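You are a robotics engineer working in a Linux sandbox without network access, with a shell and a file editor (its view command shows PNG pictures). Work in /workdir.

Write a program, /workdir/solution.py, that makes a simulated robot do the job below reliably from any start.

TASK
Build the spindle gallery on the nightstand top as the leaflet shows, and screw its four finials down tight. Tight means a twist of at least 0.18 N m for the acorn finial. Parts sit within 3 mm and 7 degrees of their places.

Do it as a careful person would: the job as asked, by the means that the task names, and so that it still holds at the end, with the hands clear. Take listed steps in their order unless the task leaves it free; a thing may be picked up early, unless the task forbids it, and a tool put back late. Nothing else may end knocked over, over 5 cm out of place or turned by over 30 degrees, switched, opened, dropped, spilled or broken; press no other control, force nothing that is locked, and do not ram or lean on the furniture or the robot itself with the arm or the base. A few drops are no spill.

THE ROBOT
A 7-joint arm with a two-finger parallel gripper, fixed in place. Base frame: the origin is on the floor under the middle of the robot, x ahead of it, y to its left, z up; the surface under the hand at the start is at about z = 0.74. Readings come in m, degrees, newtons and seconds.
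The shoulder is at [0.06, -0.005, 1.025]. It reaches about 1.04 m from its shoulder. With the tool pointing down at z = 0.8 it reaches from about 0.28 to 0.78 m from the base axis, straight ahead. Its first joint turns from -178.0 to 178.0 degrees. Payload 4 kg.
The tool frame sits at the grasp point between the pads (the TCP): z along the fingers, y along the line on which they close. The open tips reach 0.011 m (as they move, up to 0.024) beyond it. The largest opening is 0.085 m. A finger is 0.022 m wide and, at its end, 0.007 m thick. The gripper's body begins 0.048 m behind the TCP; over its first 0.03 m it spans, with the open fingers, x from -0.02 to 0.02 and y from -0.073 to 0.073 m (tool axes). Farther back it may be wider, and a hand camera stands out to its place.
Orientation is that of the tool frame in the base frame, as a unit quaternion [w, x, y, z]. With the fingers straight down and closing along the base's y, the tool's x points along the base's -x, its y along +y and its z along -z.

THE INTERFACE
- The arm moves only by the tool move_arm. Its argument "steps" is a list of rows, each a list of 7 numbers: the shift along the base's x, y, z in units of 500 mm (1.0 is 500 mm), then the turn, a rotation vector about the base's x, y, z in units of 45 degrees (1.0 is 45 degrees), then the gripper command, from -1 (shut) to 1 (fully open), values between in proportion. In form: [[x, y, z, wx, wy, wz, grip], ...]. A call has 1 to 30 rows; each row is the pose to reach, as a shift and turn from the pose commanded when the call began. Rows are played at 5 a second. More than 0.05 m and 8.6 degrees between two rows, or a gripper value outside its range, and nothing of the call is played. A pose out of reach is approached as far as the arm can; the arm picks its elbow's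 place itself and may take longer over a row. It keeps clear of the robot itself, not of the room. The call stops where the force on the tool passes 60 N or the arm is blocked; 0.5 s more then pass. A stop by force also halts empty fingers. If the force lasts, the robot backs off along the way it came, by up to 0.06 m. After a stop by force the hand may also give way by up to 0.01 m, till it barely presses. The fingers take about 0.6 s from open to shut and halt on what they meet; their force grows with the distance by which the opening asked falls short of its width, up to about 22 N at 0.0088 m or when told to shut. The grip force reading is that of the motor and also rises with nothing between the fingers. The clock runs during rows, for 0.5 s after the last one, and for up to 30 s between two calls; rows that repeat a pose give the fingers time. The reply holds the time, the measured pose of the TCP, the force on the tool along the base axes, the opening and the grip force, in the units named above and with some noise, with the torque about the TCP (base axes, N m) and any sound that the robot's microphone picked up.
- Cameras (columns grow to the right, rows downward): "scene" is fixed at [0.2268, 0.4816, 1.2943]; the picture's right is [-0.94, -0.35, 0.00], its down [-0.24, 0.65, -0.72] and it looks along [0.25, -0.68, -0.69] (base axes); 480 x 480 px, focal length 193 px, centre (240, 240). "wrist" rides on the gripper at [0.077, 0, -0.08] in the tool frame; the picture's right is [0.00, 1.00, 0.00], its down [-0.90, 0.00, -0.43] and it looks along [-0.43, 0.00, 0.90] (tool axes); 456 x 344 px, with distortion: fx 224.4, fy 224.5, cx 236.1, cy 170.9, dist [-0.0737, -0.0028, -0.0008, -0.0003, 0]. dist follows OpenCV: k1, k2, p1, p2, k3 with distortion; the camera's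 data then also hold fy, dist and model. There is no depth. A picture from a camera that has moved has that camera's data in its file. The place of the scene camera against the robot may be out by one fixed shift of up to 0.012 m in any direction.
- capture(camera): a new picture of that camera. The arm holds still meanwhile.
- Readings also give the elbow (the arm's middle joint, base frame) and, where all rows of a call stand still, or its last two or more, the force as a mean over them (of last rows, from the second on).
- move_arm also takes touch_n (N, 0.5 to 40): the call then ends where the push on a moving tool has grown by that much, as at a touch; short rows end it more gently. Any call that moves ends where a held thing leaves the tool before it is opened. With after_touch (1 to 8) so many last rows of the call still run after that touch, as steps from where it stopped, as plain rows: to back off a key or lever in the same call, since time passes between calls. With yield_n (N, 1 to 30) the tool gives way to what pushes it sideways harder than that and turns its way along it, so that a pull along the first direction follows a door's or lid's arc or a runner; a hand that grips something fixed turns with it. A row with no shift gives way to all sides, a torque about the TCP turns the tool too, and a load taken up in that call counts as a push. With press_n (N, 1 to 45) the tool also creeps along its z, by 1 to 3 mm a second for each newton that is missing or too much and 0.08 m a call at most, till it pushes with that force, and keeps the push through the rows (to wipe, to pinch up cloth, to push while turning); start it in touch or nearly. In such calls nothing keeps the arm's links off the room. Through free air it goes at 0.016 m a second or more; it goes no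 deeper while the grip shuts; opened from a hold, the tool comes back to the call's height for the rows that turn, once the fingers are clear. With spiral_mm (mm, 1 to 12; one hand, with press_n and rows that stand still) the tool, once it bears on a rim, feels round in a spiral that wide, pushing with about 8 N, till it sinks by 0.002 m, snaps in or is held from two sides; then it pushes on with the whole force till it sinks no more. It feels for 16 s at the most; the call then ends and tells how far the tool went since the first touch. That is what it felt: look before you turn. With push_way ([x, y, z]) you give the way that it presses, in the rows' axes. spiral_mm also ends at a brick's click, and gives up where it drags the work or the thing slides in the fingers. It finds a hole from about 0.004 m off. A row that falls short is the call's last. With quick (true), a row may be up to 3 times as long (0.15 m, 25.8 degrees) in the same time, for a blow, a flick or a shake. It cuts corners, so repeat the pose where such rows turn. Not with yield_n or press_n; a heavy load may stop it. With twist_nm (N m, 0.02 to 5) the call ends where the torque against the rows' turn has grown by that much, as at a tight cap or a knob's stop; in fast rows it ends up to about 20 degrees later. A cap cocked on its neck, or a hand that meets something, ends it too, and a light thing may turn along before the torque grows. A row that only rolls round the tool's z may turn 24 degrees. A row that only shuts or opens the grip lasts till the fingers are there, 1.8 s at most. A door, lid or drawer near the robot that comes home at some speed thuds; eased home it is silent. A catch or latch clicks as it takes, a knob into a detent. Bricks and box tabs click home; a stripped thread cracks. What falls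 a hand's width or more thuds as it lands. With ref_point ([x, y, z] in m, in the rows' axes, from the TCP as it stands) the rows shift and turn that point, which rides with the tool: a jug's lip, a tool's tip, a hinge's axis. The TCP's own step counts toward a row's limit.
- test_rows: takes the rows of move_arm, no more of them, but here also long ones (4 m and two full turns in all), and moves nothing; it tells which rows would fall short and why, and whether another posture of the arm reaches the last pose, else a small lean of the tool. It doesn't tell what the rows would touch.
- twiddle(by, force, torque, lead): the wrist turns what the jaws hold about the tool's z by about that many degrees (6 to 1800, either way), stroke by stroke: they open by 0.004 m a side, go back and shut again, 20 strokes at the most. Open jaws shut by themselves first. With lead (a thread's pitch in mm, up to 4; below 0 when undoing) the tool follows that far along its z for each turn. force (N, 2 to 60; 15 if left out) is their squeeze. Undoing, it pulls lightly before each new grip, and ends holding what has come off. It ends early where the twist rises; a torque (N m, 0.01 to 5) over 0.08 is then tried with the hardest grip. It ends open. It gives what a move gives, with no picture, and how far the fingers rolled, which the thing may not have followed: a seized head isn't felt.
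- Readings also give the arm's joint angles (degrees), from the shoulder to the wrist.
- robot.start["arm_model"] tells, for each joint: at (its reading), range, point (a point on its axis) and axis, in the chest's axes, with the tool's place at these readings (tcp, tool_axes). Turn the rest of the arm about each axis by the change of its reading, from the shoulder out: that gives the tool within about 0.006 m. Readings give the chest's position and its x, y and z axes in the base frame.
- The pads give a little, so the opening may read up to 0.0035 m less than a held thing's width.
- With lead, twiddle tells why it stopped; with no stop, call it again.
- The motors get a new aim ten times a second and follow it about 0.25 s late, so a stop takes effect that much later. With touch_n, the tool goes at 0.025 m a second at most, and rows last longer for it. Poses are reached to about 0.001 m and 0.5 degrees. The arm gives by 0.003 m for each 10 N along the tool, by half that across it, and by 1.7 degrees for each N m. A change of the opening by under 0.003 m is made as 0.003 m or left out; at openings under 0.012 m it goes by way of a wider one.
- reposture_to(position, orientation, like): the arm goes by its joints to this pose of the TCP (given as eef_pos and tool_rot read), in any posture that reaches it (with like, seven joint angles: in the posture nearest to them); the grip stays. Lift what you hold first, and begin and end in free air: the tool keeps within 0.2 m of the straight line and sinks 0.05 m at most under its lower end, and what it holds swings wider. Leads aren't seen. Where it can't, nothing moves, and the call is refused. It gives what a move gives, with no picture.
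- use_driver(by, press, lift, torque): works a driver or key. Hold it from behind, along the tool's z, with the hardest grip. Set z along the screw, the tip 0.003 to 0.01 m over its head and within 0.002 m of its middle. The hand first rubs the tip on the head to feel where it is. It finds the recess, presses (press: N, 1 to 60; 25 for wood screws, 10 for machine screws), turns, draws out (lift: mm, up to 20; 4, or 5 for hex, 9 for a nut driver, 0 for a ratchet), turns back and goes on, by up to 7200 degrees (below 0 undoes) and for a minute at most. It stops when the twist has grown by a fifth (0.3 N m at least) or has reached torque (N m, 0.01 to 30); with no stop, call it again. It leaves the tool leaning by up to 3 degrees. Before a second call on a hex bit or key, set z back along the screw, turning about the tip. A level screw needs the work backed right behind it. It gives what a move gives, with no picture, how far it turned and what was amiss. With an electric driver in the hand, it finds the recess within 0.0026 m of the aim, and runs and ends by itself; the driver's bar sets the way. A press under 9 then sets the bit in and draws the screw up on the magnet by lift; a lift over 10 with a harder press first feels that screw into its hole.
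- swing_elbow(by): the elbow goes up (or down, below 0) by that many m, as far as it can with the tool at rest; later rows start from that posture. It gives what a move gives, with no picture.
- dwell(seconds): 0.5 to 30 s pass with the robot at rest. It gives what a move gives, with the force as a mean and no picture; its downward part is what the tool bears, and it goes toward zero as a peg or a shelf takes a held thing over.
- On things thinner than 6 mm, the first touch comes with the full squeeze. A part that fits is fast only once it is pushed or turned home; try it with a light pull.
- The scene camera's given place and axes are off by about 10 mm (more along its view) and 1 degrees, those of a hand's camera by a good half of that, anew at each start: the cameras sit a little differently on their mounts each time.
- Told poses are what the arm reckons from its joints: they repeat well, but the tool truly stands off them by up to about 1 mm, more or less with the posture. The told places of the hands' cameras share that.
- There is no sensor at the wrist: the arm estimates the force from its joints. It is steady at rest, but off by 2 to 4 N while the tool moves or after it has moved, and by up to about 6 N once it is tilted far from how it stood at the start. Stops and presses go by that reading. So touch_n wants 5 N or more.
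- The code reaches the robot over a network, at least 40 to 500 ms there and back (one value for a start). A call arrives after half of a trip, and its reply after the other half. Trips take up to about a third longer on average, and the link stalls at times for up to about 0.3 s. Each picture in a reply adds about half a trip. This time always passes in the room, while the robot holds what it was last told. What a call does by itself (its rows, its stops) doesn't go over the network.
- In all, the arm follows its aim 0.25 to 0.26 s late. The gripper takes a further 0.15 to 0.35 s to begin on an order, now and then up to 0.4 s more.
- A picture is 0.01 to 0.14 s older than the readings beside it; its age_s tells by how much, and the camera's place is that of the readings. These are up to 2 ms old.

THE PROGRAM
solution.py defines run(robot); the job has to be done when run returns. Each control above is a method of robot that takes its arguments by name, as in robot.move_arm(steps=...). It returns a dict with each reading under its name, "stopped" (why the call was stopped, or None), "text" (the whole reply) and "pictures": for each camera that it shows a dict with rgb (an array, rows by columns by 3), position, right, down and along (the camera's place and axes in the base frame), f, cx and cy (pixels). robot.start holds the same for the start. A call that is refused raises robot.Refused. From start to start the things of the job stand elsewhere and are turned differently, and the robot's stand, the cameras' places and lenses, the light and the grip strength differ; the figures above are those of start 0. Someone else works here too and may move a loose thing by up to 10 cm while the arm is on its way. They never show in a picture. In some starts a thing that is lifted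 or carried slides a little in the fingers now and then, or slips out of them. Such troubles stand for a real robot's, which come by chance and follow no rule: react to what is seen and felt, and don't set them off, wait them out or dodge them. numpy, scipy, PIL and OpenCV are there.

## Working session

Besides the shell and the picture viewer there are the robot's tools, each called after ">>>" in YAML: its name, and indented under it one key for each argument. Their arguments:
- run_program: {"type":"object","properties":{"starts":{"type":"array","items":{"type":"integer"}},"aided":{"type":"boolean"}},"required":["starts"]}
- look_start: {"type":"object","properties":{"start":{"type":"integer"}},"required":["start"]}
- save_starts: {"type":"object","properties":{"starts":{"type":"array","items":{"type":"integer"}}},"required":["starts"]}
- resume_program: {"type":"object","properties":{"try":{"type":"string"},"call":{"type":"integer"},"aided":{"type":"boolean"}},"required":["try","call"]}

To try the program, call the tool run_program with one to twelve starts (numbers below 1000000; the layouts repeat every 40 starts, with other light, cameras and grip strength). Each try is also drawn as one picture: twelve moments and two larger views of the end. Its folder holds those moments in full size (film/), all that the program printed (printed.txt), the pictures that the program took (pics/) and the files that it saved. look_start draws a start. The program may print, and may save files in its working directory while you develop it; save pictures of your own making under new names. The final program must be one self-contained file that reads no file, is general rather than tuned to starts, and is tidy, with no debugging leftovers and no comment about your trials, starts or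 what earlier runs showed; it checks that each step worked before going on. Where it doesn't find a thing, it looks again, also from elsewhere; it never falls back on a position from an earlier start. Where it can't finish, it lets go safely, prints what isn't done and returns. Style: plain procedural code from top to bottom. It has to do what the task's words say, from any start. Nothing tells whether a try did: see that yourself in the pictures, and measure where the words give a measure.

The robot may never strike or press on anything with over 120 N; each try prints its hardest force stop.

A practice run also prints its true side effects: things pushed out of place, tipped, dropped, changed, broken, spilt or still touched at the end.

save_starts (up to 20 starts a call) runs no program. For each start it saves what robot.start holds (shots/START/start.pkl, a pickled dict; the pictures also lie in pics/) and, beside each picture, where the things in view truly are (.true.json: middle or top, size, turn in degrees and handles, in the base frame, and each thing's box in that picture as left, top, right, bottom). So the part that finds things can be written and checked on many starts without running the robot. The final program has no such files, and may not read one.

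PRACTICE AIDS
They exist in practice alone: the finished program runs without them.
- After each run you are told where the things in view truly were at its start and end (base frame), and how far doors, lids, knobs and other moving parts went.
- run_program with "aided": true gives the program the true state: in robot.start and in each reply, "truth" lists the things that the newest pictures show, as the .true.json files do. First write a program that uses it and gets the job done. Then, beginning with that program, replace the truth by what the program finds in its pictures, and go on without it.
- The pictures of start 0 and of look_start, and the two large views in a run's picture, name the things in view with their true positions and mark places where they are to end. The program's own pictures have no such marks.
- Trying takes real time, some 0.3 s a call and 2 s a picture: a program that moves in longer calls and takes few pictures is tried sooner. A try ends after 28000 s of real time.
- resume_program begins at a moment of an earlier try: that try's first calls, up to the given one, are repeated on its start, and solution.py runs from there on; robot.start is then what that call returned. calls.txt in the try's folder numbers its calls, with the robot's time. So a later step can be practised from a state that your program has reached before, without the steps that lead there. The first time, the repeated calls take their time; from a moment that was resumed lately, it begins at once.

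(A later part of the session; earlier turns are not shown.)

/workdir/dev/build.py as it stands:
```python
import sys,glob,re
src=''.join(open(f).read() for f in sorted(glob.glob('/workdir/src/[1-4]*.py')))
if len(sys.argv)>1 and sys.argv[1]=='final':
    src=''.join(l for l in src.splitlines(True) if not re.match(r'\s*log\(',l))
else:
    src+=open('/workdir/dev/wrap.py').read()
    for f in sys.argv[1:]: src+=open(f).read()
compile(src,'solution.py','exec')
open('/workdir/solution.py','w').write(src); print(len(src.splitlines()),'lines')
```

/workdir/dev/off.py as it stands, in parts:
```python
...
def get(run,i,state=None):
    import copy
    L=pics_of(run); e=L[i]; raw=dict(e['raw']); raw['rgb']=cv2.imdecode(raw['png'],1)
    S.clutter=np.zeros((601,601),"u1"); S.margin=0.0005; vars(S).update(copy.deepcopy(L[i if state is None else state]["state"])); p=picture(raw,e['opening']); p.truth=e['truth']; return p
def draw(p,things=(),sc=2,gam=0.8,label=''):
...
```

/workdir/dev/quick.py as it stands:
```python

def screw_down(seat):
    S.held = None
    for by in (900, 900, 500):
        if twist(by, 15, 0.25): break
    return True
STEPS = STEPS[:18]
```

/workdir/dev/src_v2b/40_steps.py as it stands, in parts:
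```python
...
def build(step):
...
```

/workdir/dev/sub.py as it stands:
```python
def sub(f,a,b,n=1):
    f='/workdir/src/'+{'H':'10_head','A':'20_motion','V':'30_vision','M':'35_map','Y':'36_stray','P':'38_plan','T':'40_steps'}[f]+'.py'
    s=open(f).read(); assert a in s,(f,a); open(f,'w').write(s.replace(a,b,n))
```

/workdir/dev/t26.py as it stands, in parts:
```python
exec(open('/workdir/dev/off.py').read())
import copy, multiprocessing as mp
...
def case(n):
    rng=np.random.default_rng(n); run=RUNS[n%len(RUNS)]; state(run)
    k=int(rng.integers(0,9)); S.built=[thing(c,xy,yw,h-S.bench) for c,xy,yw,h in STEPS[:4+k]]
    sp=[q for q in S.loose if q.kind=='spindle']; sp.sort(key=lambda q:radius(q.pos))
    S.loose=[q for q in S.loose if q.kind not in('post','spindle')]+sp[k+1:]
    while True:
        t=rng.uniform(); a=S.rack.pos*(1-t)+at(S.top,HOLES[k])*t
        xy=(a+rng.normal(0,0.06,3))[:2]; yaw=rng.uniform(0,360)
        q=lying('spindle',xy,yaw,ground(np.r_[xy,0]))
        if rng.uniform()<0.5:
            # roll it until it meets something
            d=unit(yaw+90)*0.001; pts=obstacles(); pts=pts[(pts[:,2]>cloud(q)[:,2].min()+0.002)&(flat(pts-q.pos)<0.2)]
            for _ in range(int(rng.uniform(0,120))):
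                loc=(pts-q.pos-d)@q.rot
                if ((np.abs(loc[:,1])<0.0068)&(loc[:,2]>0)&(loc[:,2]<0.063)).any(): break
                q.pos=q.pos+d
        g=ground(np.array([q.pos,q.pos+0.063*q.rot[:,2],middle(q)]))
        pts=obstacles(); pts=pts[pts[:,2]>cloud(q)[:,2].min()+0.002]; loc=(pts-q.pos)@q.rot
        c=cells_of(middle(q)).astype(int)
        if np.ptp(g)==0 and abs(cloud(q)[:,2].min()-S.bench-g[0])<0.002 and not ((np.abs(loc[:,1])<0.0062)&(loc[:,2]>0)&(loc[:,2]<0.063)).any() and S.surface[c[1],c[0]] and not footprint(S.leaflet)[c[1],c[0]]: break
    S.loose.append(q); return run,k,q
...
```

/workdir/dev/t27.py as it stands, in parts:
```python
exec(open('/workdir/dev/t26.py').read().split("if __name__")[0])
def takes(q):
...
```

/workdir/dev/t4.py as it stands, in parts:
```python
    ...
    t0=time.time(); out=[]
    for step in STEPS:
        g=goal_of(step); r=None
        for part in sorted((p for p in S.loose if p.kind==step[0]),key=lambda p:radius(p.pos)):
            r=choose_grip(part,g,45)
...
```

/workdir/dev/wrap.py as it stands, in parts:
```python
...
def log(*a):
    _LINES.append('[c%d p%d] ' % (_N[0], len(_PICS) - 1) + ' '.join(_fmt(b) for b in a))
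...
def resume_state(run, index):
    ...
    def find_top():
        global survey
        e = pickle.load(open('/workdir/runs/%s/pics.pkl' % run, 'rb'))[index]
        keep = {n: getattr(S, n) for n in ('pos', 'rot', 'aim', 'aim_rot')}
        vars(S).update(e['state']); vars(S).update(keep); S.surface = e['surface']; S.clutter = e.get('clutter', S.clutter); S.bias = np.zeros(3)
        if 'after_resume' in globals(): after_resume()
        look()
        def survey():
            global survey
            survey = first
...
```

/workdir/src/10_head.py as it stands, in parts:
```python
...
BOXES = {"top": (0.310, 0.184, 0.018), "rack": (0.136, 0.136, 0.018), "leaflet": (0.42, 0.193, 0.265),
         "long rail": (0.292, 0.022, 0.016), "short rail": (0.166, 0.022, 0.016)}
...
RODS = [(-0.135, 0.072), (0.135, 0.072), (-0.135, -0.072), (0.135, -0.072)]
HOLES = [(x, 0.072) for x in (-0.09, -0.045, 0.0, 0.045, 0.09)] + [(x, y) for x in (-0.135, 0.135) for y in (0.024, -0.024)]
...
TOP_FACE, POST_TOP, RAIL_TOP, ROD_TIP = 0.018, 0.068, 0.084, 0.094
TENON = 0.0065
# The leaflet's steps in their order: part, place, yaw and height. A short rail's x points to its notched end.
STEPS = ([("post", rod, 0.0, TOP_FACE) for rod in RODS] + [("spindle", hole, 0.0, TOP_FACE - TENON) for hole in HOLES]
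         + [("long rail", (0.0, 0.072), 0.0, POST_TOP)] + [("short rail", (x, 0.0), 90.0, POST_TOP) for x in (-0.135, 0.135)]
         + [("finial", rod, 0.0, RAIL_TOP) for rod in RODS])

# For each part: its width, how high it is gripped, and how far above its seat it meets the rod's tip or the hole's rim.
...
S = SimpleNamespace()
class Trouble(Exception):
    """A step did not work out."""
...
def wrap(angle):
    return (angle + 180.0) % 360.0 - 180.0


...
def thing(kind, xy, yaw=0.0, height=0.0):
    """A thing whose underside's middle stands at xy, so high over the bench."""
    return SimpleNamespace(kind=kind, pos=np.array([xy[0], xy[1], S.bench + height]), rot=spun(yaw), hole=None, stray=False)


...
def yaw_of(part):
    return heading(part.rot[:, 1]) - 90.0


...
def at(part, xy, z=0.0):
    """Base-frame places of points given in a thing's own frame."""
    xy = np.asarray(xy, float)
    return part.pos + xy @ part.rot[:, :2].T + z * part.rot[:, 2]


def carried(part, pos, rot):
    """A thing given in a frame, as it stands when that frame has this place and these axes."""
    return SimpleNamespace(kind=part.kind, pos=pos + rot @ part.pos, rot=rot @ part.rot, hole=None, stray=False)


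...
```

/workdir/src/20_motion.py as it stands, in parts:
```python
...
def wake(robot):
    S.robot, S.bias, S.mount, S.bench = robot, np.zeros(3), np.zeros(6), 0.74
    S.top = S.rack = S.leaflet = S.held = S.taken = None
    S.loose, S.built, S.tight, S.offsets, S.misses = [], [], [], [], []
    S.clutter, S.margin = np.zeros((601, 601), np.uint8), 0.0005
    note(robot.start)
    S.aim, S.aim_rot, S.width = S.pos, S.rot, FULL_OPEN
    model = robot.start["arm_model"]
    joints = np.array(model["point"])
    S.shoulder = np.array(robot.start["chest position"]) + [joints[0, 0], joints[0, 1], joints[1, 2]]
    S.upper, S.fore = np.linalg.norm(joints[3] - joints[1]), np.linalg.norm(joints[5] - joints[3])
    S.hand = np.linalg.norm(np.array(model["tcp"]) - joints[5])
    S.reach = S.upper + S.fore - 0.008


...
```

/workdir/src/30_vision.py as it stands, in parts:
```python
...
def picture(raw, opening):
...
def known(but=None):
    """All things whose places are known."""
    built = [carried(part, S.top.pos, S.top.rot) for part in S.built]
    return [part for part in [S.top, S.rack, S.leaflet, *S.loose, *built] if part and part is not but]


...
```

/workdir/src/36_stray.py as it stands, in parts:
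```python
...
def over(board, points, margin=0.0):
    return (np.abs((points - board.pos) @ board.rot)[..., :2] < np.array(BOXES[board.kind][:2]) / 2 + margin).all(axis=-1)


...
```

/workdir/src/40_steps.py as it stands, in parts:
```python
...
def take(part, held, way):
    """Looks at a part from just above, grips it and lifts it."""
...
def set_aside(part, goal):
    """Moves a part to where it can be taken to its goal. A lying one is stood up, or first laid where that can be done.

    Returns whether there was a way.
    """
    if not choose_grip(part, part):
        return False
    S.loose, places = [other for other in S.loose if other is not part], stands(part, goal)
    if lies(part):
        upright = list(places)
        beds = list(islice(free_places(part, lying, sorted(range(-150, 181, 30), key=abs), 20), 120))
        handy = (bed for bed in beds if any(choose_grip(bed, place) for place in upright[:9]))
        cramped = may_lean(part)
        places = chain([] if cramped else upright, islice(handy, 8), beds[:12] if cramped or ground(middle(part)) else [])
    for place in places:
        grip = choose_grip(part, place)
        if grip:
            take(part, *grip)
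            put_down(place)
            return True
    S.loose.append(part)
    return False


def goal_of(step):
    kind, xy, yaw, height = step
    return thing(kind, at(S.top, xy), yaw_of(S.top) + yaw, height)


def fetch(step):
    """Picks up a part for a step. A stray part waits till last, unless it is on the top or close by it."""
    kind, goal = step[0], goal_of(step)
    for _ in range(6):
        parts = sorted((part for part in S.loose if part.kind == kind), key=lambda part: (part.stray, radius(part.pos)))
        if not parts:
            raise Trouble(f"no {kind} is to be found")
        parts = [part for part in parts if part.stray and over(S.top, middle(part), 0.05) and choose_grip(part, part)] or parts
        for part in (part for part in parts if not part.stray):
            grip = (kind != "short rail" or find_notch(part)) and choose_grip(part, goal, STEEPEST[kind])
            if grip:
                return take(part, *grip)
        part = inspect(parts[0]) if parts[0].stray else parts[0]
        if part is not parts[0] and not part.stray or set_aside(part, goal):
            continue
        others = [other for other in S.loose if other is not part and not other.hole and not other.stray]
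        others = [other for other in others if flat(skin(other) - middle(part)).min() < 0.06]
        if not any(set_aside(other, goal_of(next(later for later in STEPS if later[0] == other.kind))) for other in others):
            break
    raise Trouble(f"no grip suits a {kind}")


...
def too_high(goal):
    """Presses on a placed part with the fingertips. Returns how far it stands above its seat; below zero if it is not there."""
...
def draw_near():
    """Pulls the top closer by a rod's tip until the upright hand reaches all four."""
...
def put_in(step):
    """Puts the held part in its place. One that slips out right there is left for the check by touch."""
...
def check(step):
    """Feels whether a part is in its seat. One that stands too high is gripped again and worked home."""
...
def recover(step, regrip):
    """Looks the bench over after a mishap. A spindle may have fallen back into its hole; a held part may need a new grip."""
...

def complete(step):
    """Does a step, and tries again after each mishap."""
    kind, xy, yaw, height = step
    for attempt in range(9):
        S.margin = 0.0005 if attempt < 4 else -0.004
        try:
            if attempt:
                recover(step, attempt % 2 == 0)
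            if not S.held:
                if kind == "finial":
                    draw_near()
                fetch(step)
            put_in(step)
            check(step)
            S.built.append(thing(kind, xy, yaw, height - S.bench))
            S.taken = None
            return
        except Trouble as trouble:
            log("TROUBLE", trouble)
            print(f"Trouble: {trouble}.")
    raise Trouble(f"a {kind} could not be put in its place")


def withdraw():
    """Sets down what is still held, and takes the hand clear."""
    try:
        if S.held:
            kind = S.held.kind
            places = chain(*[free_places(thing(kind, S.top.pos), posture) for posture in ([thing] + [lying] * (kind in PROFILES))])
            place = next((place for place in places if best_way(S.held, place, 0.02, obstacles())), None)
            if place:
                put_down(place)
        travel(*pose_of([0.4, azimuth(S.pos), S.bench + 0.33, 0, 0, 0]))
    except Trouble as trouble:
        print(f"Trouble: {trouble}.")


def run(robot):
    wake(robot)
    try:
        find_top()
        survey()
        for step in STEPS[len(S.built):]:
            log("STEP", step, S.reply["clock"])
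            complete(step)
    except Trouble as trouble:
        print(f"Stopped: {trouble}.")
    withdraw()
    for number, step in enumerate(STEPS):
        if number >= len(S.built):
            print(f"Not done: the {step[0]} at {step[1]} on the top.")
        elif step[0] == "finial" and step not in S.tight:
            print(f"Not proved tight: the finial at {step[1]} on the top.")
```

```bash
cd /workdir && cat runs/032_start31/joints.txt; echo; grep -E "before|swung" runs/032_start31/log.txt | cut -c1-300
```

```text
(2 move_arm (-11.4 61.3 -87.5 120.7 -114.0 -73.6 162.7) (0.417 -0.083 1.23) (0.335 0.211 0.841))
(4 move_arm (-10 65.3 -82.9 123.2 -107.6 -71 158.8) (0.432 -0.077 1.21) (0.335 0.207 0.801))
(5 move_arm (-8.5 68.4 -78 124.5 -101.9 -68.2 156.0) (0.443 -0.0671 1.19) (0.335 0.208 0.766))
(6 move_arm (-8.5 68.3 -77.9 124.5 -101.9 -68.1 155.5) (0.443 -0.068 1.19) (0.335 0.208 0.766))
(7 move_arm (-8.4 68.3 -77.9 124.5 -101.9 -68.1 155.5) (0.443 -0.067 1.19) (0.335 0.208 0.766))
(9 move_arm (-8.7 67.4 -79.7 124.0 -104.1 -69.5 156.4) (0.44 -0.069 1.19) (0.334 0.207 0.778))
(10 move_arm (-11.5 61.3 -87.6 120.8 -114.2 -74 161.8) (0.416 -0.0842 1.23) (0.335 0.207 0.841))
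(11 move_arm (-2.9 82.7 -118.3 93.9 -100.1 -117.4 175.4) (0.475 -0.0361 1.08) (0.45 0.239 0.924))
(12 swing_elbow (-2.9 82.7 -118.2 93.8 -100.0 -117.3 175.5) (0.475 -0.0361 1.08) (0.451 0.239 0.924))
(13 move_arm (-2.8 82.7 -118.1 93.5 -99.9 -117.3 175.7) (0.475 -0.035 1.08) (0.452 0.24 0.924))
(14 swing_elbow (-2.9 82.7 -118.1 93.5 -99.9 -117.3 175.8) (0.475 -0.035 1.08) (0.452 0.24 0.924))
(15 move_arm (-2.8 82.5 -118.0 93.5 -99.8 -117.2 175.4) (0.475 -0.035 1.08) (0.452 0.241 0.925))
[c11 p2] before (-2.9 82.7 -118.3 93.9 -100.1 -117.4 175.4) (0.475 -0.0361 1.08)
[c12 p2] swung (-2.9 82.7 -118.2 93.8 -100.0 -117.3 175.5) (0.475 -0.0361 1.08) clock: 1263.1
[c13 p2] before (-2.8 82.7 -118.1 93.5 -99.9 -117.3 175.7) (0.475 -0.035 1.08)
[c14 p2] swung (-2.9 82.7 -118.1 93.5 -99.9 -117.3 175.8) (0.475 -0.035 1.08) clock: 1265.1
```

```bash
cd /workdir && cp -r src dev/src_v3 && grep -n "step\[" src/*.py | wc -l && cat > /tmp/e6.py <<'EOF'
exec(open('/workdir/dev/sub.py').read())
import re
sub('H','''STEPS = ([("post", rod, 0.0, TOP_FACE) for rod in RODS] + [("spindle", hole, 0.0, TOP_FACE - TENON) for hole in HOLES]
         + [("long rail", (0.0, 0.072), 0.0, POST_TOP)] + [("short rail", (x, 0.0), 90.0, POST_TOP) for x in (-0.135, 0.135)]
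         + [("finial", rod, 0.0, RAIL_TOP) for rod in RODS])
''','''STEPS = [SimpleNamespace(kind=kind, xy=xy, yaw=yaw, height=height) for kind, places, yaw, height in (
    ("post", RODS, 0.0, TOP_FACE),
    ("spindle", HOLES, 0.0, TOP_FACE - TENON),
    ("long rail", [(0.0, 0.072)], 0.0, POST_TOP),
    ("short rail", [(-0.135, 0.0), (0.135, 0.0)], 90.0, POST_TOP),
    ("finial", RODS, 0.0, RAIL_TOP)) for xy in places]
''')
sub('H','''def carried(part''','''def goal_of(step):
    return thing(step.kind, at(S.top, step.xy), yaw_of(S.top) + step.yaw, step.height)


def carried(part''')
sub('T','''def goal_of(step):
    kind, xy, yaw, height = step
    return thing(kind, at(S.top, xy), yaw_of(S.top) + yaw, height)


''','''def check_spindles():
    """Feels whether the spindles that no rail holds yet still stand after a mishap."""
    rails = [goal_of(step) for step in S.built if step.kind in BOXES]
    free = [step for step in S.built if step.kind == "spindle" and not any(over(rail, goal_of(step).pos) for rail in rails)]
    fallen = [step for step in free if abs(too_high(goal_of(step))) > 0.003]
    S.built, S.shaken = [step for step in S.built if step not in fallen], False
    if fallen:
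        raise Trouble("a spindle no longer stands in its hole")


''')
sub('V','''    built = [carried(part, S.top.pos, S.top.rot) for part in S.built]
    return [part for part in [S.top, S.rack, S.leaflet, *S.loose, *built] if part and part is not but]
''','''    return [part for part in [S.top, S.rack, S.leaflet, *S.loose, *map(goal_of, S.built)] if part and part is not but]
''')
f='/workdir/src/40_steps.py'; s=open(f).read()
s=s.replace('later[0]','later.kind').replace('step[0]','step.kind').replace('step[1]','step.xy')
a=s.index('def complete(step):'); b=s.index('def withdraw():')
s=s[:a]+'''def build():
    """Does the steps in their order. After a mishap it goes on with the first one that is not done."""
    mishaps, upset = [], False
    while len(S.built) < len(STEPS):
        step = next(step for step in STEPS if step not in S.built)
        attempt = mishaps.count(step)
        if attempt == 10:
            raise Trouble(f"a {step.kind} could not be put in its place")
        log("STEP", step.kind, step.xy, attempt, S.reply["clock"])
        S.margin = 0.0005 if attempt < 4 else -0.004
        try:
            if upset:
                recover(step, attempt % 2 == 0)
            if not S.held:
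                if step.kind == "finial":
                    draw_near()
                fetch(step)
            put_in(step)
            check(step)
            S.built.append(step)
            S.taken, upset = None, False
        except Trouble as trouble:
            log("TROUBLE", trouble)
            print(f"Trouble: {trouble}.")
            mishaps.append(step)
            S.shaken = upset = True


'''+s[b:]
s=s.replace('''        for step in STEPS[len(S.built):]:
            log("STEP", step, S.reply["clock"])
            complete(step)
''','''        build()
''').replace('''    for number, step in enumerate(STEPS):
        if number >= len(S.built):
''','''    for step in STEPS:
        if step not in S.built:
''').replace('''            if grip:
                return take(part, *grip)
''','''            if grip:
                if kind in BOXES and S.shaken:
                    check_spindles()
                return take(part, *grip)
''')
open(f,'w').write(s)
sub('A','''    S.clutter, S.margin = np.zeros((601, 601), np.uint8), 0.0005
''','''    S.clutter, S.margin, S.shaken = np.zeros((601, 601), np.uint8), 0.0005, False
''')
s=open('/workdir/dev/off.py').read()
s=s.replace("p=picture(raw,e['opening']); p.truth=e['truth']; return p","S.built=[q if hasattr(q,'xy') else STEPS[n] for n,q in enumerate(S.built)]; p=picture(raw,e['opening']); p.truth=e['truth']; return p")
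open('/workdir/dev/off.py','w').write(s)
s=open('/workdir/dev/wrap.py').read()
s=s.replace("        if 'after_resume' in","        S.built = [q if hasattr(q, 'xy') else STEPS[n] for n, q in enumerate(S.built)]\n        if 'after_resume' in")
open('/workdir/dev/wrap.py','w').write(s)
s=open('/workdir/dev/t26.py').read()
s=s.replace("S.built=[thing(c,xy,yw,h-S.bench) for c,xy,yw,h in STEPS[:4+k]]","S.built=STEPS[:4+k]")
open('/workdir/dev/t26.py','w').write(s)
s=open('/workdir/dev/quick.py').read().replace("STEPS = STEPS[:18]\n","")
open('/workdir/dev/quick.py','w').write(s)
EOF
python3 /tmp/e6.py; grep -n "S.built" src/*.py | cut -c1-170; grep -B3 -A12 "INJECT short" runs/031_start20/log.txt | grep -E "INJECT|LOST|truth|found|gripped" | cut -c1-140
```

```text
11
src/20_motion.py:18:    S.loose, S.built, S.tight, S.offsets, S.misses = [], [], [], [], []
src/30_vision.py:94:    return [part for part in [S.top, S.rack, S.leaflet, *S.loose, *map(goal_of, S.built)] if part and part is not but]
src/36_stray.py:104:    return COUNTS[kind] - sum(part.kind == kind for part in [*S.loose, *S.built, S.held] if part)
src/40_steps.py:235:    rails = [goal_of(step) for step in S.built if step.kind in BOXES]
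src/40_steps.py:236:    free = [step for step in S.built if step.kind == "spindle" and not any(over(rail, goal_of(step).pos) for rail in rails)]
src/40_steps.py:238:    S.built, S.shaken = [step for step in S.built if step not in fallen], False
src/40_steps.py:473:    while len(S.built) < len(STEPS):
src/40_steps.py:474:        step = next(step for step in STEPS if step not in S.built)
src/40_steps.py:489:            S.built.append(step)
src/40_steps.py:522:        if step not in S.built:
[c648 p135] gripped short rail 0.0197 0 0 0.036 0.0221 [-0.44 -0.21 -0.02] [  0.34 -18.28   0.77  17.74  -0.     0.  ] 1308.2
[c653 p136] INJECT short rail 14
[c653 p136] LOST short rail [462.95  28.43 925.22] 0 1316.3
[c673 p146] truth short rail [435. -66. 751.] 8 90
[c707 p162] found short rail [433.29 -66.62 740.04] 0.454  stray
[c707 p162] truth short rail [435. -66. 751.] 8 90
[c723 p165] gripped short rail 0.00797 0 0 0.036 0.0161 [0.3  0.18 0.41] [   0.35  -11.36    0.77 -159.86   -0.     -0.  ] 1466.9
```

```bash
cd /workdir && python3 dev/build.py dev/slip.py dev/quick.py
```

```text
1626 lines
```

>>> run_program:
  starts: [31,18,19,21,23]
  aided: true

```text
start 31: the program ran to its end; ended at 3970 s after 2045 calls; force stops 0; side effects: none; picture: runs/033_start31/film.png
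truly, at the start (base frame, m): nightstand top middle [0.496, 0.17, 0.787], turned -87.0 degrees; corner post middle [0.572, -0.09, 0.765], turned -172.0 degrees; corner post middle [0.535, -0.135, 0.765], turned -57.0 degrees; corner post middle [0.519, -0.332, 0.765], turned -79.0 degrees; corner post middle [0.299, -0.057, 0.765], turned 137.0 degrees; turned spindle middle [0.345, 0.47, 0.783], turned -90.0 degrees; turned spindle middle [0.345, 0.425, 0.783], turned -90.0 degrees; turned spindle middle [0.345, 0.38, 0.783], turned -90.0 degrees; turned spindle middle [0.39, 0.47, 0.783], turned -90.0 degrees; turned spindle middle [0.39, 0.425, 0.783], turned -90.0 degrees; turned spindle middle [0.39, 0.38, 0.783], turned -90.0 degrees; turned spindle middle [0.435, 0.47, 0.783], turned -90.0 degrees; turned spindle middle [0.435, 0.425, 0.783], turned -90.0 degrees; turned spindle middle [0.435, 0.38, 0.783], turned -90.0 degrees; long rail middle [0.334, 0.158, 0.748], turned -93.0 degrees; short rail middle [0.421, -0.07, 0.748], turned 8.0 degrees
truly, at the end (base frame, m): nightstand top middle [0.494, 0.17, 0.787], turned -86.0 degrees; corner post middle [0.432, 0.03, 0.783], turned 151.0 degrees; corner post middle [0.576, 0.04, 0.783], turned -71.0 degrees; corner post middle [0.414, 0.3, 0.783], turned 95.0 degrees; corner post middle [0.557, 0.31, 0.783], turned 78.0 degrees; turned spindle middle [0.572, 0.085, 0.783], turned -85.0 degrees; turned spindle middle [0.563, 0.22, 0.783], turned -96.0 degrees; turned spindle middle [0.56, 0.265, 0.783], turned -85.0 degrees; turned spindle middle [0.569, 0.13, 0.783], turned -95.0 degrees; turned spindle middle [0.479, 0.033, 0.783], turned 139.0 degrees; turned spindle middle [0.528, 0.037, 0.783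], turned -134.0 degrees; turned spindle middle [0.566, 0.175, 0.783], turned -82.0 degrees; long rail middle [0.566, 0.175, 0.816], turned -86.0 degrees; short rail middle [0.421, -0.069, 0.748], turned 8.0 degrees; short rail middle [0.486, 0.305, 0.823], turned -176.0 degrees; acorn finial middle [0.555, -0.035, 0.755], turned -130.0 degrees
Trouble: a post slipped out of the fingers.
Trouble: a post slipped out of the fingers.
Trouble: a spindle slipped out of the fingers.
Trouble: a long rail slipped out of the fingers.
Trouble: a short rail slipped out of the fingers.
Trouble: a short rail does not go down to its seat.
Trouble: a spindle no longer stands in its hole.
Trouble: a spindle is not where it seemed to be.
Trouble: something is in the way at a spindle.
Trouble: a spindle is not where it seemed to be.
Trouble: something is in the way at a spindle.
Trouble: something is in the way at a spindle.
Trouble: something is in the way at a spindle.
Trouble: a spindle is not where it seemed to be.
Trouble: a spindle is not where it seemed to be.
Trouble: something is in the way at a spindle.
Trouble: a spindle is not where it seemed to be.
Stopped: a spindle could not be put in its place.
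Not done: the spindle at (-0.135, 0.024) on the top.
Not done: the spindle at (-0.135, -0.024) on the top.
Not done: the short rail at (-0.135, 0.0) on the top.
Not done: the short rail at (0.135, 0.0) on the top.
Not done: the finial at (-0.135, 0.072) on the top.
Not done: the finial at (0.135, 0.072) on the top.
Not done: the finial at (-0.135, -0.072) on the top.
Not done: the finial at (0.135, -0.072) on the top.
12 built; 19 troubles; [c2045 p650] END 3969.7 cpu 332.9

start 18: the program ran to its end; ended at 4297 s after 2083 calls; force stops 0; side effects: none; picture: runs/033_start18/film.png
truly, at the start (base frame, m): nightstand top middle [0.405, 0.475, 0.787], turned -58.0 degrees; corner post middle [0.6, 0.122, 0.765], turned 85.0 degrees; corner post middle [0.638, 0.066, 0.765], turned 48.0 degrees; corner post middle [0.566, 0.172, 0.765], turned 151.0 degrees; corner post middle [0.674, 0.348, 0.765], turned -80.0 degrees; turned spindle middle [0.088, 0.612, 0.783], turned -45.0 degrees; turned spindle middle [0.12, 0.58, 0.783], turned -45.0 degrees; turned spindle middle [0.152, 0.548, 0.783], turned -45.0 degrees; turned spindle middle [0.12, 0.644, 0.783], turned -45.0 degrees; turned spindle middle [0.152, 0.612, 0.783], turned -45.0 degrees; turned spindle middle [0.184, 0.58, 0.783], turned -45.0 degrees; turned spindle middle [0.152, 0.675, 0.783], turned -45.0 degrees; turned spindle middle [0.184, 0.644, 0.783], turned -45.0 degrees; turned spindle middle [0.215, 0.612, 0.783], turned -45.0 degrees; long rail middle [0.267, 0.397, 0.748], turned -45.0 degrees; short rail middle [0.518, 0.261, 0.748], turned 65.0 degrees
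truly, at the end (base frame, m): nightstand top middle [0.405, 0.474, 0.787], turned -58.0 degrees; corner post middle [0.538, 0.398, 0.783], turned 82.0 degrees; corner post middle [0.272, 0.549, 0.783], turned 175.0 degrees; corner post middle [0.394, 0.627, 0.783], turned -148.0 degrees; corner post middle [0.416, 0.321, 0.783], turned 145.0 degrees; turned spindle middle [0.49, 0.474, 0.783], turned -64.0 degrees; turned spindle middle [0.442, 0.55, 0.783], turned -64.0 degrees; turned spindle middle [0.418, 0.588, 0.783], turned -53.0 degrees; turned spindle middle [0.313, 0.575, 0.783], turned 133.0 degrees; turned spindle middle [0.514, 0.436, 0.783], turned -53.0 degrees; turned spindle middle [0.466, 0.512, 0.783], turned -63.0 degrees; turned spindle middle [0.497, 0.372, 0.783], turned -83.0 degrees; turned spindle middle [0.354, 0.601, 0.783], turned 47.0 degrees; turned spindle middle [0.457, 0.347, 0.783], turned 176.0 degrees; long rail middle [0.467, 0.512, 0.822], turned -58.0 degrees; short rail middle [0.518, 0.261, 0.748], turned 65.0 degrees
Trouble: a post is not in its place.
Trouble: a post slipped out of the fingers.
Trouble: a spindle is not in its place.
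Trouble: a long rail is not in its place.
Trouble: a spindle no longer stands in its hole.
Trouble: a spindle is not where it seemed to be.
Trouble: a spindle is not where it seemed to be.
Trouble: a spindle is not where it seemed to be.
Trouble: no spindle is to be found.
Trouble: a long rail does not go down to its seat.
Trouble: a long rail is not where it seemed to be.
Trouble: a long rail is not where it seemed to be.
Trouble: a long rail is not where it seemed to be.
Trouble: a long rail is not where it seemed to be.
Trouble: no long rail is to be found.
Trouble: a long rail is not where it seemed to be.
Trouble: no long rail is to be found.
Stopped: a long rail could not be put in its place.
Not done: the long rail at (0.0, 0.072) on the top.
Not done: the short rail at (-0.135, 0.0) on the top.
Not done: the short rail at (0.135, 0.0) on the top.
Not done: the finial at (-0.135, 0.072) on the top.
Not done: the finial at (0.135, 0.072) on the top.
Not done: the finial at (-0.135, -0.072) on the top.
Not done: the finial at (0.135, -0.072) on the top.
13 built; 21 troubles; [c2083 p633] END 4296.9 cpu 328.8

start 19: the program ran to its end; ended at 2967 s after 1074 calls; force stops 0; side effects: none; picture: runs/033_start19/film.png
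truly, at the start (base frame, m): nightstand top middle [0.361, 0.515, 0.787], turned -58.0 degrees; corner post middle [0.54, 0.179, 0.765], turned -82.0 degrees; corner post middle [0.773, 0.176, 0.765], turned 158.0 degrees; corner post middle [0.647, 0.097, 0.765], turned -178.0 degrees; corner post middle [0.614, 0.052, 0.765], turned -172.0 degrees; turned spindle middle [0.117, 0.583, 0.783], turned -45.0 degrees; turned spindle middle [0.085, 0.679, 0.783], turned -45.0 degrees; turned spindle middle [0.148, 0.615, 0.783], turned -45.0 degrees; turned spindle middle [0.117, 0.711, 0.783], turned -45.0 degrees; turned spindle middle [0.148, 0.679, 0.783], turned -45.0 degrees; turned spindle middle [0.18, 0.647, 0.783], turned -45.0 degrees; long rail middle [0.242, 0.404, 0.748], turned -41.0 degrees; short rail middle [0.491, 0.348, 0.748], turned 37.0 degrees; short rail middle [0.652, 0.326, 0.748], turned -141.0 degrees; acorn finial middle [0.476, 0.173, 0.755], turned -141.0 degrees; acorn finial middle [0.553, 0.304, 0.755], turned -177.0 degrees
truly, at the end (base frame, m): nightstand top middle [0.36, 0.483, 0.787], turned -59.0 degrees; corner post middle [0.352, 0.636, 0.783], turned 116.0 degrees; corner post middle [0.368, 0.33, 0.783], turned 33.0 degrees; corner post middle [0.229, 0.561, 0.783], turned -32.0 degrees; turned spindle middle [0.445, 0.481, 0.783], turned -63.0 degrees; turned spindle middle [0.399, 0.559, 0.783], turned -54.0 degrees; turned spindle middle [0.375, 0.597, 0.783], turned -53.0 degrees; turned spindle middle [0.468, 0.443, 0.783], turned 104.0 degrees; turned spindle middle [0.422, 0.52, 0.783], turned -64.0 degrees; turned spindle middle [0.27, 0.586, 0.783], turned -64.0 degrees; turned spindle middle [0.311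, 0.611, 0.783], turned -64.0 degrees; long rail middle [0.422, 0.52, 0.816], turned -59.0 degrees; short rail middle [0.29, 0.599, 0.816], turned 31.0 degrees; short rail middle [0.43, 0.367, 0.816], turned 31.0 degrees; acorn finial middle [0.491, 0.404, 0.84], turned -85.0 degrees; acorn finial middle [0.368, 0.33, 0.839], turned -37.0 degrees
Trouble: a post slipped out of the fingers.
Trouble: a post slipped out of the fingers.
Trouble: a spindle slipped out of the fingers.
Trouble: a spindle is not in its place.
Trouble: a spindle slipped out of the fingers.
Trouble: a long rail slipped out of the fingers.
Trouble: a short rail slipped out of the fingers.
20 built; 9 troubles; [c1074 p218] END 2967.3 cpu 91.3

start 21: the program ran to its end; ended at 3389 s after 1552 calls; force stops 0; side effects: none; picture: runs/033_start21/film.png
truly, at the start (base frame, m): nightstand top middle [0.364, 0.421, 0.787], turned -45.0 degrees; corner post middle [0.563, 0.306, 0.765], turned 91.0 degrees; corner post middle [0.609, 0.327, 0.765], turned 85.0 degrees; corner post middle [0.447, 0.079, 0.765], turned -4.0 degrees; corner post middle [0.586, 0.252, 0.765], turned 17.0 degrees; turned spindle middle [0.053, 0.576, 0.783], turned -45.0 degrees; turned spindle middle [0.085, 0.545, 0.783], turned -45.0 degrees; turned spindle middle [0.116, 0.513, 0.783], turned -45.0 degrees; turned spindle middle [0.085, 0.608, 0.783], turned -45.0 degrees; turned spindle middle [0.116, 0.576, 0.783], turned -45.0 degrees; turned spindle middle [0.148, 0.545, 0.783], turned -45.0 degrees; turned spindle middle [0.116, 0.64, 0.783], turned -45.0 degrees; turned spindle middle [0.148, 0.608, 0.783], turned -45.0 degrees; turned spindle middle [0.18, 0.576, 0.783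], turned -45.0 degrees; long rail middle [0.247, 0.333, 0.748], turned 125.0 degrees; short rail middle [0.513, 0.142, 0.748], turned 138.0 degrees
truly, at the end (base frame, m): nightstand top middle [0.365, 0.42, 0.787], turned -45.0 degrees; corner post middle [0.218, 0.464, 0.783], turned -121.0 degrees; corner post middle [0.409, 0.273, 0.783], turned -43.0 degrees; corner post middle [0.32, 0.567, 0.783], turned 76.0 degrees; corner post middle [0.511, 0.376, 0.783], turned -13.0 degrees; turned spindle middle [0.443, 0.307, 0.783], turned -42.0 degrees; turned spindle middle [0.384, 0.503, 0.783], turned -40.0 degrees; turned spindle middle [0.352, 0.535, 0.783], turned -30.0 degrees; turned spindle middle [0.286, 0.532, 0.783], turned 49.0 degrees; turned spindle middle [0.448, 0.439, 0.783], turned -51.0 degrees; turned spindle middle [0.416, 0.471, 0.783], turned -170.0 degrees; turned spindle middle [0.477, 0.341, 0.783], turned -91.0 degrees; turned spindle middle [0.252, 0.499, 0.783], turned 37.0 degrees; turned spindle middle [0.479, 0.407, 0.783], turned -141.0 degrees; long rail middle [0.416, 0.47, 0.822], turned -45.0 degrees; short rail middle [0.513, 0.142, 0.748], turned 138.0 degrees
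Trouble: a post slipped out of the fingers.
Trouble: a post slipped out of the fingers.
Trouble: a spindle is not in its place.
Trouble: a spindle is not in its place.
Trouble: a long rail is not in its place.
Trouble: no grip suits a long rail.
Trouble: no grip suits a long rail.
Trouble: no grip suits a long rail.
Trouble: a spindle no longer stands in its hole.
Trouble: a long rail does not go down to its seat.
Trouble: a long rail is not where it seemed to be.
Trouble: a long rail is not where it seemed to be.
Trouble: a long rail is not where it seemed to be.
Trouble: a long rail is not where it seemed to be.
Stopped: a long rail could not be put in its place.
Not done: the long rail at (0.0, 0.072) on the top.
Not done: the short rail at (-0.135, 0.0) on the top.
Not done: the short rail at (0.135, 0.0) on the top.
Not done: the finial at (-0.135, 0.072) on the top.
Not done: the finial at (0.135, 0.072) on the top.
Not done: the finial at (-0.135, -0.072) on the top.
Not done: the finial at (0.135, -0.072) on the top.
13 built; 18 troubles; [c1552 p399] END 3389.4 cpu 338.2

start 23: the program ran to its end; ended at 4445 s after 2334 calls; force stops 0; side effects: none; picture: runs/033_start23/film.png
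truly, at the start (base frame, m): nightstand top middle [0.539, 0.174, 0.787], turned 92.0 degrees; corner post middle [0.465, -0.253, 0.765], turned -25.0 degrees; corner post middle [0.41, -0.042, 0.765], turned -45.0 degrees; corner post middle [0.514, -0.036, 0.765], turned -10.0 degrees; corner post middle [0.504, -0.09, 0.765], turned 156.0 degrees; turned spindle middle [0.395, 0.52, 0.783], turned -90.0 degrees; turned spindle middle [0.395, 0.475, 0.783], turned -90.0 degrees; turned spindle middle [0.395, 0.43, 0.783], turned -90.0 degrees; turned spindle middle [0.44, 0.52, 0.783], turned -90.0 degrees; turned spindle middle [0.44, 0.475, 0.783], turned -90.0 degrees; turned spindle middle [0.44, 0.43, 0.783], turned -90.0 degrees; turned spindle middle [0.485, 0.52, 0.783], turned -90.0 degrees; turned spindle middle [0.485, 0.475, 0.783], turned -90.0 degrees; turned spindle middle [0.485, 0.43, 0.783], turned -90.0 degrees; long rail middle [0.387, 0.169, 0.748], turned -97.0 degrees; short rail middle [0.616, -0.09, 0.748], turned -112.0 degrees
truly, at the end (base frame, m): nightstand top middle [0.538, 0.174, 0.787], turned 92.0 degrees; corner post middle [0.615, 0.042, 0.783], turned -41.0 degrees; corner post middle [0.471, 0.036, 0.783], turned -175.0 degrees; corner post middle [0.606, 0.311, 0.783], turned 22.0 degrees; corner post middle [0.462, 0.306, 0.783], turned -4.0 degrees; turned spindle middle [0.463, 0.261, 0.783], turned -87.0 degrees; turned spindle middle [0.466, 0.171, 0.783], turned -96.0 degrees; turned spindle middle [0.469, 0.081, 0.783], turned -86.0 degrees; turned spindle middle [0.567, 0.039, 0.783], turned -138.0 degrees; turned spindle middle [0.575, 0.309, 0.782], turned -75.0 degrees; turned spindle middle [0.468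, 0.126, 0.783], turned -97.0 degrees; turned spindle middle [0.509, 0.308, 0.783], turned 17.0 degrees; turned spindle middle [0.519, 0.038, 0.783], turned -135.0 degrees; turned spindle middle [0.465, 0.216, 0.783], turned -96.0 degrees; long rail middle [0.367, 0.215, 0.748], turned 92.0 degrees; short rail middle [0.616, -0.09, 0.748], turned -112.0 degrees
Trouble: a post slipped out of the fingers.
Trouble: a post slipped out of the fingers.
Trouble: a post is not in its place.
Trouble: a spindle is not in its place.
Trouble: a spindle does not go on.
Trouble: the grip missed a spindle.
Trouble: a long rail is not in its place.
Trouble: no grip suits a long rail.
Trouble: no grip suits a long rail.
Trouble: no grip suits a long rail.
Trouble: a spindle no longer stands in its hole.
Trouble: a spindle is not where it seemed to be.
Trouble: the grip missed a spindle.
Trouble: a spindle is not where it seemed to be.
Trouble: no spindle is to be found.
Trouble: no spindle is to be found.
Trouble: no spindle is to be found.
Trouble: no spindle is to be found.
Trouble: no spindle is to be found.
Trouble: a spindle is not where it seemed to be.
Trouble: no spindle is to be found.
Trouble: no spindle is to be found.
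Trouble: no spindle is to be found.
Trouble: no spindle is to be found.
Stopped: a spindle could not be put in its place.
Not done: the spindle at (0.135, -0.024) on the top.
Not done: the long rail at (0.0, 0.072) on the top.
Not done: the short rail at (-0.135, 0.0) on the top.
Not done: the short rail at (0.135, 0.0) on the top.
Not done: the finial at (-0.135, 0.072) on the top.
Not done: the finial at (0.135, 0.072) on the top.
Not done: the finial at (-0.135, -0.072) on the top.
Not done: the finial at (0.135, -0.072) on the top.
12 built; 28 troubles; [c2334 p783] END 4444.8 cpu 367.6
```

```bash
cd /workdir && for s in 18 21 23; do echo == $s; sed -n '/STEP long/,$p' runs/033_start$s/log.txt | grep -E "INJECT|LOST|TROUBLE|truth|inspect|put down|blocked|found .*stray|STOP|travel stopped" | grep -vE "height|probe|seated|twiddle| 180$" | cut -c1-100 | awk '{k=$0; sub(/^\[[^]]*\] /,"",k); if (!(k in s) || k ~ /TROUBLE/) print; s[k]=1}' | head -42; done
```

```text
== 18
[c632 p102] INJECT long rail 13
[c632 p102] LOST long rail [408.75 567.39 925.12] 0 1256.2
[c632 p102] TROUBLE in put_in a long rail slipped out of the fingers
[c641 p102] TROUBLE a long rail is not in its place
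[c661 p112] found long rail [360.21 488.11 758.07] 0.485  stray
[c661 p112] truth spindle [344. 597. 784.] -72 20
[c661 p112] truth spindle [300. 671. 747.] -65 90
[c668 p115] inspect long rail [361.01 487.31 758.07] -238.5 0.621  3
[c683 p116] put down long rail None [ 0.44 -0.48 -0.21] [  0.66   7.08   0.77 -35.61  -0.     0.  ] 
[c721 p116] TROUBLE a spindle no longer stands in its hole
[c741 p126] found spindle [299.41 672.81 746.57] 0.572 lying stray
[c741 p126] truth spindle [344. 596. 784.] -72 23
[c775 p142] found spindle [299.41 672.01 746.57] 0.681 lying stray
[c809 p158] found spindle [299.41 672.01 746.57] 0.683 lying stray
[c809 p158] found spindle [486.41 476.51 789.57] 0.286  stray
[c816 p161] inspect spindle [490.41 472.91 789.57] -226.7 0.124  3
[c816 p161] TROUBLE a spindle is not where it seemed to be
[c836 p171] found spindle [299.41 672.81 746.57] 0.574 lying stray
[c870 p187] found spindle [299.41 672.01 746.57] 0.689 lying stray
[c904 p203] found spindle [299.41 672.01 746.57] 0.688 lying stray
[c904 p203] found spindle [482.71 499.51 764.57] 0.285 lying stray
[c911 p206] inspect spindle [484.71 499.51 764.57] -212.8 0.0991 lying 3
[c911 p206] TROUBLE a spindle is not where it seemed to be
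[c931 p216] found spindle [300.21 672.81 746.57] 0.568 lying stray
[c965 p232] found spindle [299.41 672.01 746.57] 0.693 lying stray
[c999 p248] found spindle [299.41 672.01 746.57] 0.687 lying stray
[c999 p248] found spindle [334.61 599.81 789.57] 0.254  stray
[c1006 p251] inspect spindle [338.61 594.61 789.57] 46.2 0.281  3
[c1006 p251] TROUBLE a spindle is not where it seemed to be
[c1026 p261] found spindle [299.41 672.81 746.57] 0.585 lying stray
[c1094 p293] found spindle [299.41 672.01 746.57] 0.678 lying stray
[c1100 p296] inspect spindle [300.21 672.81 746.57] 24.2 0.742 lying 3
[c1119 p297] put down spindle (-0.045 -0.045) [ 0.14  1.09 -0.17] [  0.55  82.49   0.8  -62.49  60. 
[c1179 p301] TROUBLE no spindle is to be found
[c1199 p311] found spindle [238.61 692.81 746.57] 0.576 lying stray
[c1199 p311] truth spindle [239. 691. 747.] -56 90
[c1205 p314] inspect spindle [238.61 692.01 746.57] 33.7 0.787 lying 3
[c1232 p315] put down spindle (-0.045 -0.045) [1.04 0.79 0.94] [  0.55  82.47   0.8  -62.47  60.    
[c1433 p324] TROUBLE a long rail does not go down to its seat
[c1521 p366] found long rail [499.91 530.21 740.07] 0.264  stray
[c1528 p369] inspect long rail [491.11 525.01 740.07] -240.1 0.0184  3
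[c1528 p369] TROUBLE a long rail is not where it seemed to be
== 21
[c639 p117] INJECT long rail 13
[c639 p117] LOST long rail [347.45 511.65 890.74] 0 1321.7
[c639 p117] TROUBLE in put_in a long rail slipped out of the fingers
[c648 p117] TROUBLE a long rail is not in its place
[c668 p127] found long rail [377.57 476.54 758.05] 0.459  stray
[c668 p127] truth spindle [355. 540. 784.] -34 13
[c668 p127] truth spindle [276. 508. 765.] 156.0 90
[c668 p127] truth spindle [199. 554. 747.] 135.0 90
[c675 p130] inspect long rail [377.57 476.54 758.05] -224.7 0.476  3
[c675 p130] TROUBLE no grip suits a long rail
[c695 p140] found long rail [377.57 476.54 758.05] 0.467  stray
[c702 p143] inspect long rail [377.57 476.54 758.05] -224.7 0.485  3
[c702 p143] TROUBLE no grip suits a long rail
[c722 p153] found long rail [378.07 476.54 758.05] 0.466  stray
[c729 p156] inspect long rail [378.07 476.54 758.05] -224.5 0.471  3
[c729 p156] TROUBLE no grip suits a long rail
[c749 p166] found long rail [377.57 476.54 758.05] 0.47  stray
[c756 p169] inspect long rail [377.57 476.54 758.05] -224.7 0.477  3
[c767 p170] put down long rail None [0.83 0.26 1.82] [ 0.68  5.44  0.77  9.88 -0.    0.  ] 0.0381 st
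[c805 p170] TROUBLE a spindle no longer stands in its hole
[c825 p180] found spindle [199.77 553.84 746.55] 0.502 lying stray
[c859 p196] found spindle [275.57 509.14 764.55] 0.54 lying stray
[c859 p196] found spindle [200.57 554.34 746.55] 0.453 lying stray
[c866 p199] inspect spindle [276.37 509.14 764.55] 66.2 0.812 lying 3
[c889 p200] put down spindle (-0.045 -0.045) [ 0.89 -0.35  1.57] [  0.51  85.93   0.79 -65.93  70.  
[c920 p206] inspect spindle [200.57 554.34 746.55] 44.5 0.659 lying 3
[c932 p206] put down spindle None [ 0.11  0.19 -0.88] [  0.62  99.25   0.76 -24.75  15.     0.  ] 0.
[c941 p209] inspect spindle [-32.23 632.64 746.55] -195.5 0.78 lying 3
[c961 p210] put down spindle (-0.045 -0.045) [ 0.36 -0.1  -0.32] [  0.51  85.85   0.8  -65.85  60.  
[c1171 p219] TROUBLE a long rail does not go down to its seat
[c1259 p261] found long rail [417.77 528.34 740.05] 0.262  stray
[c1266 p264] inspect long rail [421.77 538.34 740.05] -222.7 0.000313  3
[c1266 p264] TROUBLE a long rail is not where it seemed to be
[c1354 p306] found long rail [393.07 554.34 740.05] 0.267  stray
[c1361 p309] inspect long rail [390.27 543.94 740.05] -229.6 0.00413  3
[c1361 p309] TROUBLE a long rail is not where it seemed to be
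[c1449 p351] found long rail [452.57 492.34 740.05] 0.226  stray
[c1456 p354] inspect long rail [442.17 487.14 740.05] -229.6 0.0154  3
[c1456 p354] TROUBLE a long rail is not where it seemed to be
[c1544 p396] found long rail [432.97 513.14 740.05] 0.232  stray
[c1551 p399] inspect long rail [442.57 519.54 740.05] -222.7 0.000429  3
[c1551 p399] TROUBLE a long rail is not where it seemed to be
== 23
[c870 p160] INJECT long rail 13
[c870 p160] LOST long rail [482.73 246.01 890.7 ] 0 1569.5
[c870 p160] TROUBLE in put_in a long rail slipped out of the fingers
[c879 p160] TROUBLE a long rail is not in its place
[c899 p170] truth spindle [568. 310. 784.] -73 159
[c899 p170] truth spindle [535. 308. 776.] -96 59
[c899 p170] truth long rail [487. 204. 766.] -88 0
[c933 p186] found long rail [487.17 206.11 758.04] 0.467  stray
[c940 p189] inspect long rail [486.37 196.91 758.04] -268.3 0.446  3
[c940 p189] TROUBLE no grip suits a long rail
[c960 p199] found long rail [485.47 205.31 758.04] 0.452  stray
[c967 p202] inspect long rail [486.27 214.51 758.04] -268.3 0.463  3
[c967 p202] TROUBLE no grip suits a long rail
[c987 p212] found long rail [486.27 204.91 758.04] 0.457  stray
[c994 p215] inspect long rail [486.27 214.91 758.04] -268.0 0.455  3
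[c994 p215] TROUBLE no grip suits a long rail
[c1014 p225] found long rail [486.27 205.71 758.04] 0.464  stray
[c1021 p228] inspect long rail [486.27 214.51 758.04] -268.0 0.466  3
[c1036 p229] put down long rail None [-0.44  0.06  1.28] [ 0.41 41.39  0.77 50.62 -0.    0.  ] 0.029
[c1074 p229] TROUBLE a spindle no longer stands in its hole
[c1094 p239] truth spindle [575. 310. 782.] -75 143
[c1094 p239] truth spindle [537. 308. 773.] -94 68
[c1128 p255] found spindle [537.47 310.31 764.54] 0.334 lying stray
[c1162 p271] found spindle [536.97 310.31 764.54] 0.311 lying stray
[c1162 p271] found spindle [548.57 331.61 746.54] 0.237 lying stray
[c1169 p274] inspect spindle [538.17 307.51 764.54] 1.39 0.549 lying 3
[c1192 p275] put down spindle (-0.045 -0.045) [-0.11 -0.16  3.85] [  0.53  54.22   0.79 -64.22  70. 
[c1201 p278] inspect spindle [561.37 323.61 746.54] -10.6 0.186 lying 3
[c1201 p278] TROUBLE a spindle is not where it seemed to be
[c1221 p288] truth spindle [575. 309. 782.] -74 143
[c1221 p288] truth spindle [359. 430. 758.] -73 119
[c1255 p304] found spindle [358.97 421.11 746.54] 0.461 lying stray
[c1265 p305] TROUBLE the grip missed a spindle
[c1323 p331] found spindle [358.77 420.61 746.54] 0.449 lying stray
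[c1357 p347] found spindle [358.77 420.61 746.54] 0.421 lying stray
[c1357 p347] found spindle [565.97 310.31 789.54] 0.234  stray
[c1364 p350] inspect spindle [575.57 311.11 789.54] 9.52 0.278  3
[c1364 p350] TROUBLE a spindle is not where it seemed to be
[c1456 p392] found spindle [358.77 419.81 746.54] 0.421 lying stray
[c1463 p395] inspect spindle [359.97 427.81 746.54] -199.3 0.443 lying 3
[c1475 p395] put down spindle None [-0.17 -0.16 -0.38] [  0.45 -10.41   0.77  -8.94  -0.     0.  ] 0
[c1484 p398] inspect spindle [486.27 -76.39 746.54] -19.3 0.766 lying 3
```

```bash
cd /workdir && python3 - <<'EOF'
import re,numpy as np
for s in (31,18,19,21,23):
    R=[[float(x) for x in re.findall(r'-?\d+\.?\d*(?:e-?\d+)?',l)] for l in open(f'runs/033_start{s}/joints.txt')]
    R=np.array([r for r in R if len(r)==14]); J=R[:,1:8]; E=R[:,8:11]; P=R[:,11:]
    az=np.arctan2(P[:,1],P[:,0]-0.06); lat=-(E[:,0]-0.06)*np.sin(az)+E[:,1]*np.cos(az)
    print(s,'j6 min %.0f'%J[:,5].min(),'|j3| pct',np.percentile(abs(J[:,2]),[50,90,99,100]).round(),'|j5|',np.percentile(abs(J[:,4]),[50,90,99,100]).round(),'elbow z min %.2f'%E[:,2].min(),'lat',np.percentile(abs(lat),[50,90,99,100]).round(2))
    bad=np.nonzero(J[:,5]<10)[0]
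    if len(bad):
        print(len(bad),'flipped')
        for i in range(bad[0]-4,bad[0]+3): print('   ',R[i].round(2).tolist())
EOF
```

```text
31 j6 min 12 |j3| pct [ 32.  64.  87. 113.] |j5| [20. 41. 58. 64.] elbow z min 1.15 lat [0.08 0.14 0.27 0.28]
18 j6 min 20 |j3| pct [27. 49. 63. 79.] |j5| [17. 43. 78. 88.] elbow z min 1.15 lat [0.06 0.11 0.22 0.34]
19 j6 min 20 |j3| pct [30. 45. 57. 71.] |j5| [25. 40. 76. 78.] elbow z min 1.10 lat [0.07 0.12 0.16 0.3 ]
21 j6 min 15 |j3| pct [39. 57. 78. 86.] |j5| [32. 50. 89. 90.] elbow z min 1.07 lat [0.1  0.15 0.21 0.28]
23 j6 min 14 |j3| pct [35. 59. 78. 83.] |j5| [27. 50. 74. 77.] elbow z min 1.13 lat [0.1  0.18 0.23 0.23]
```

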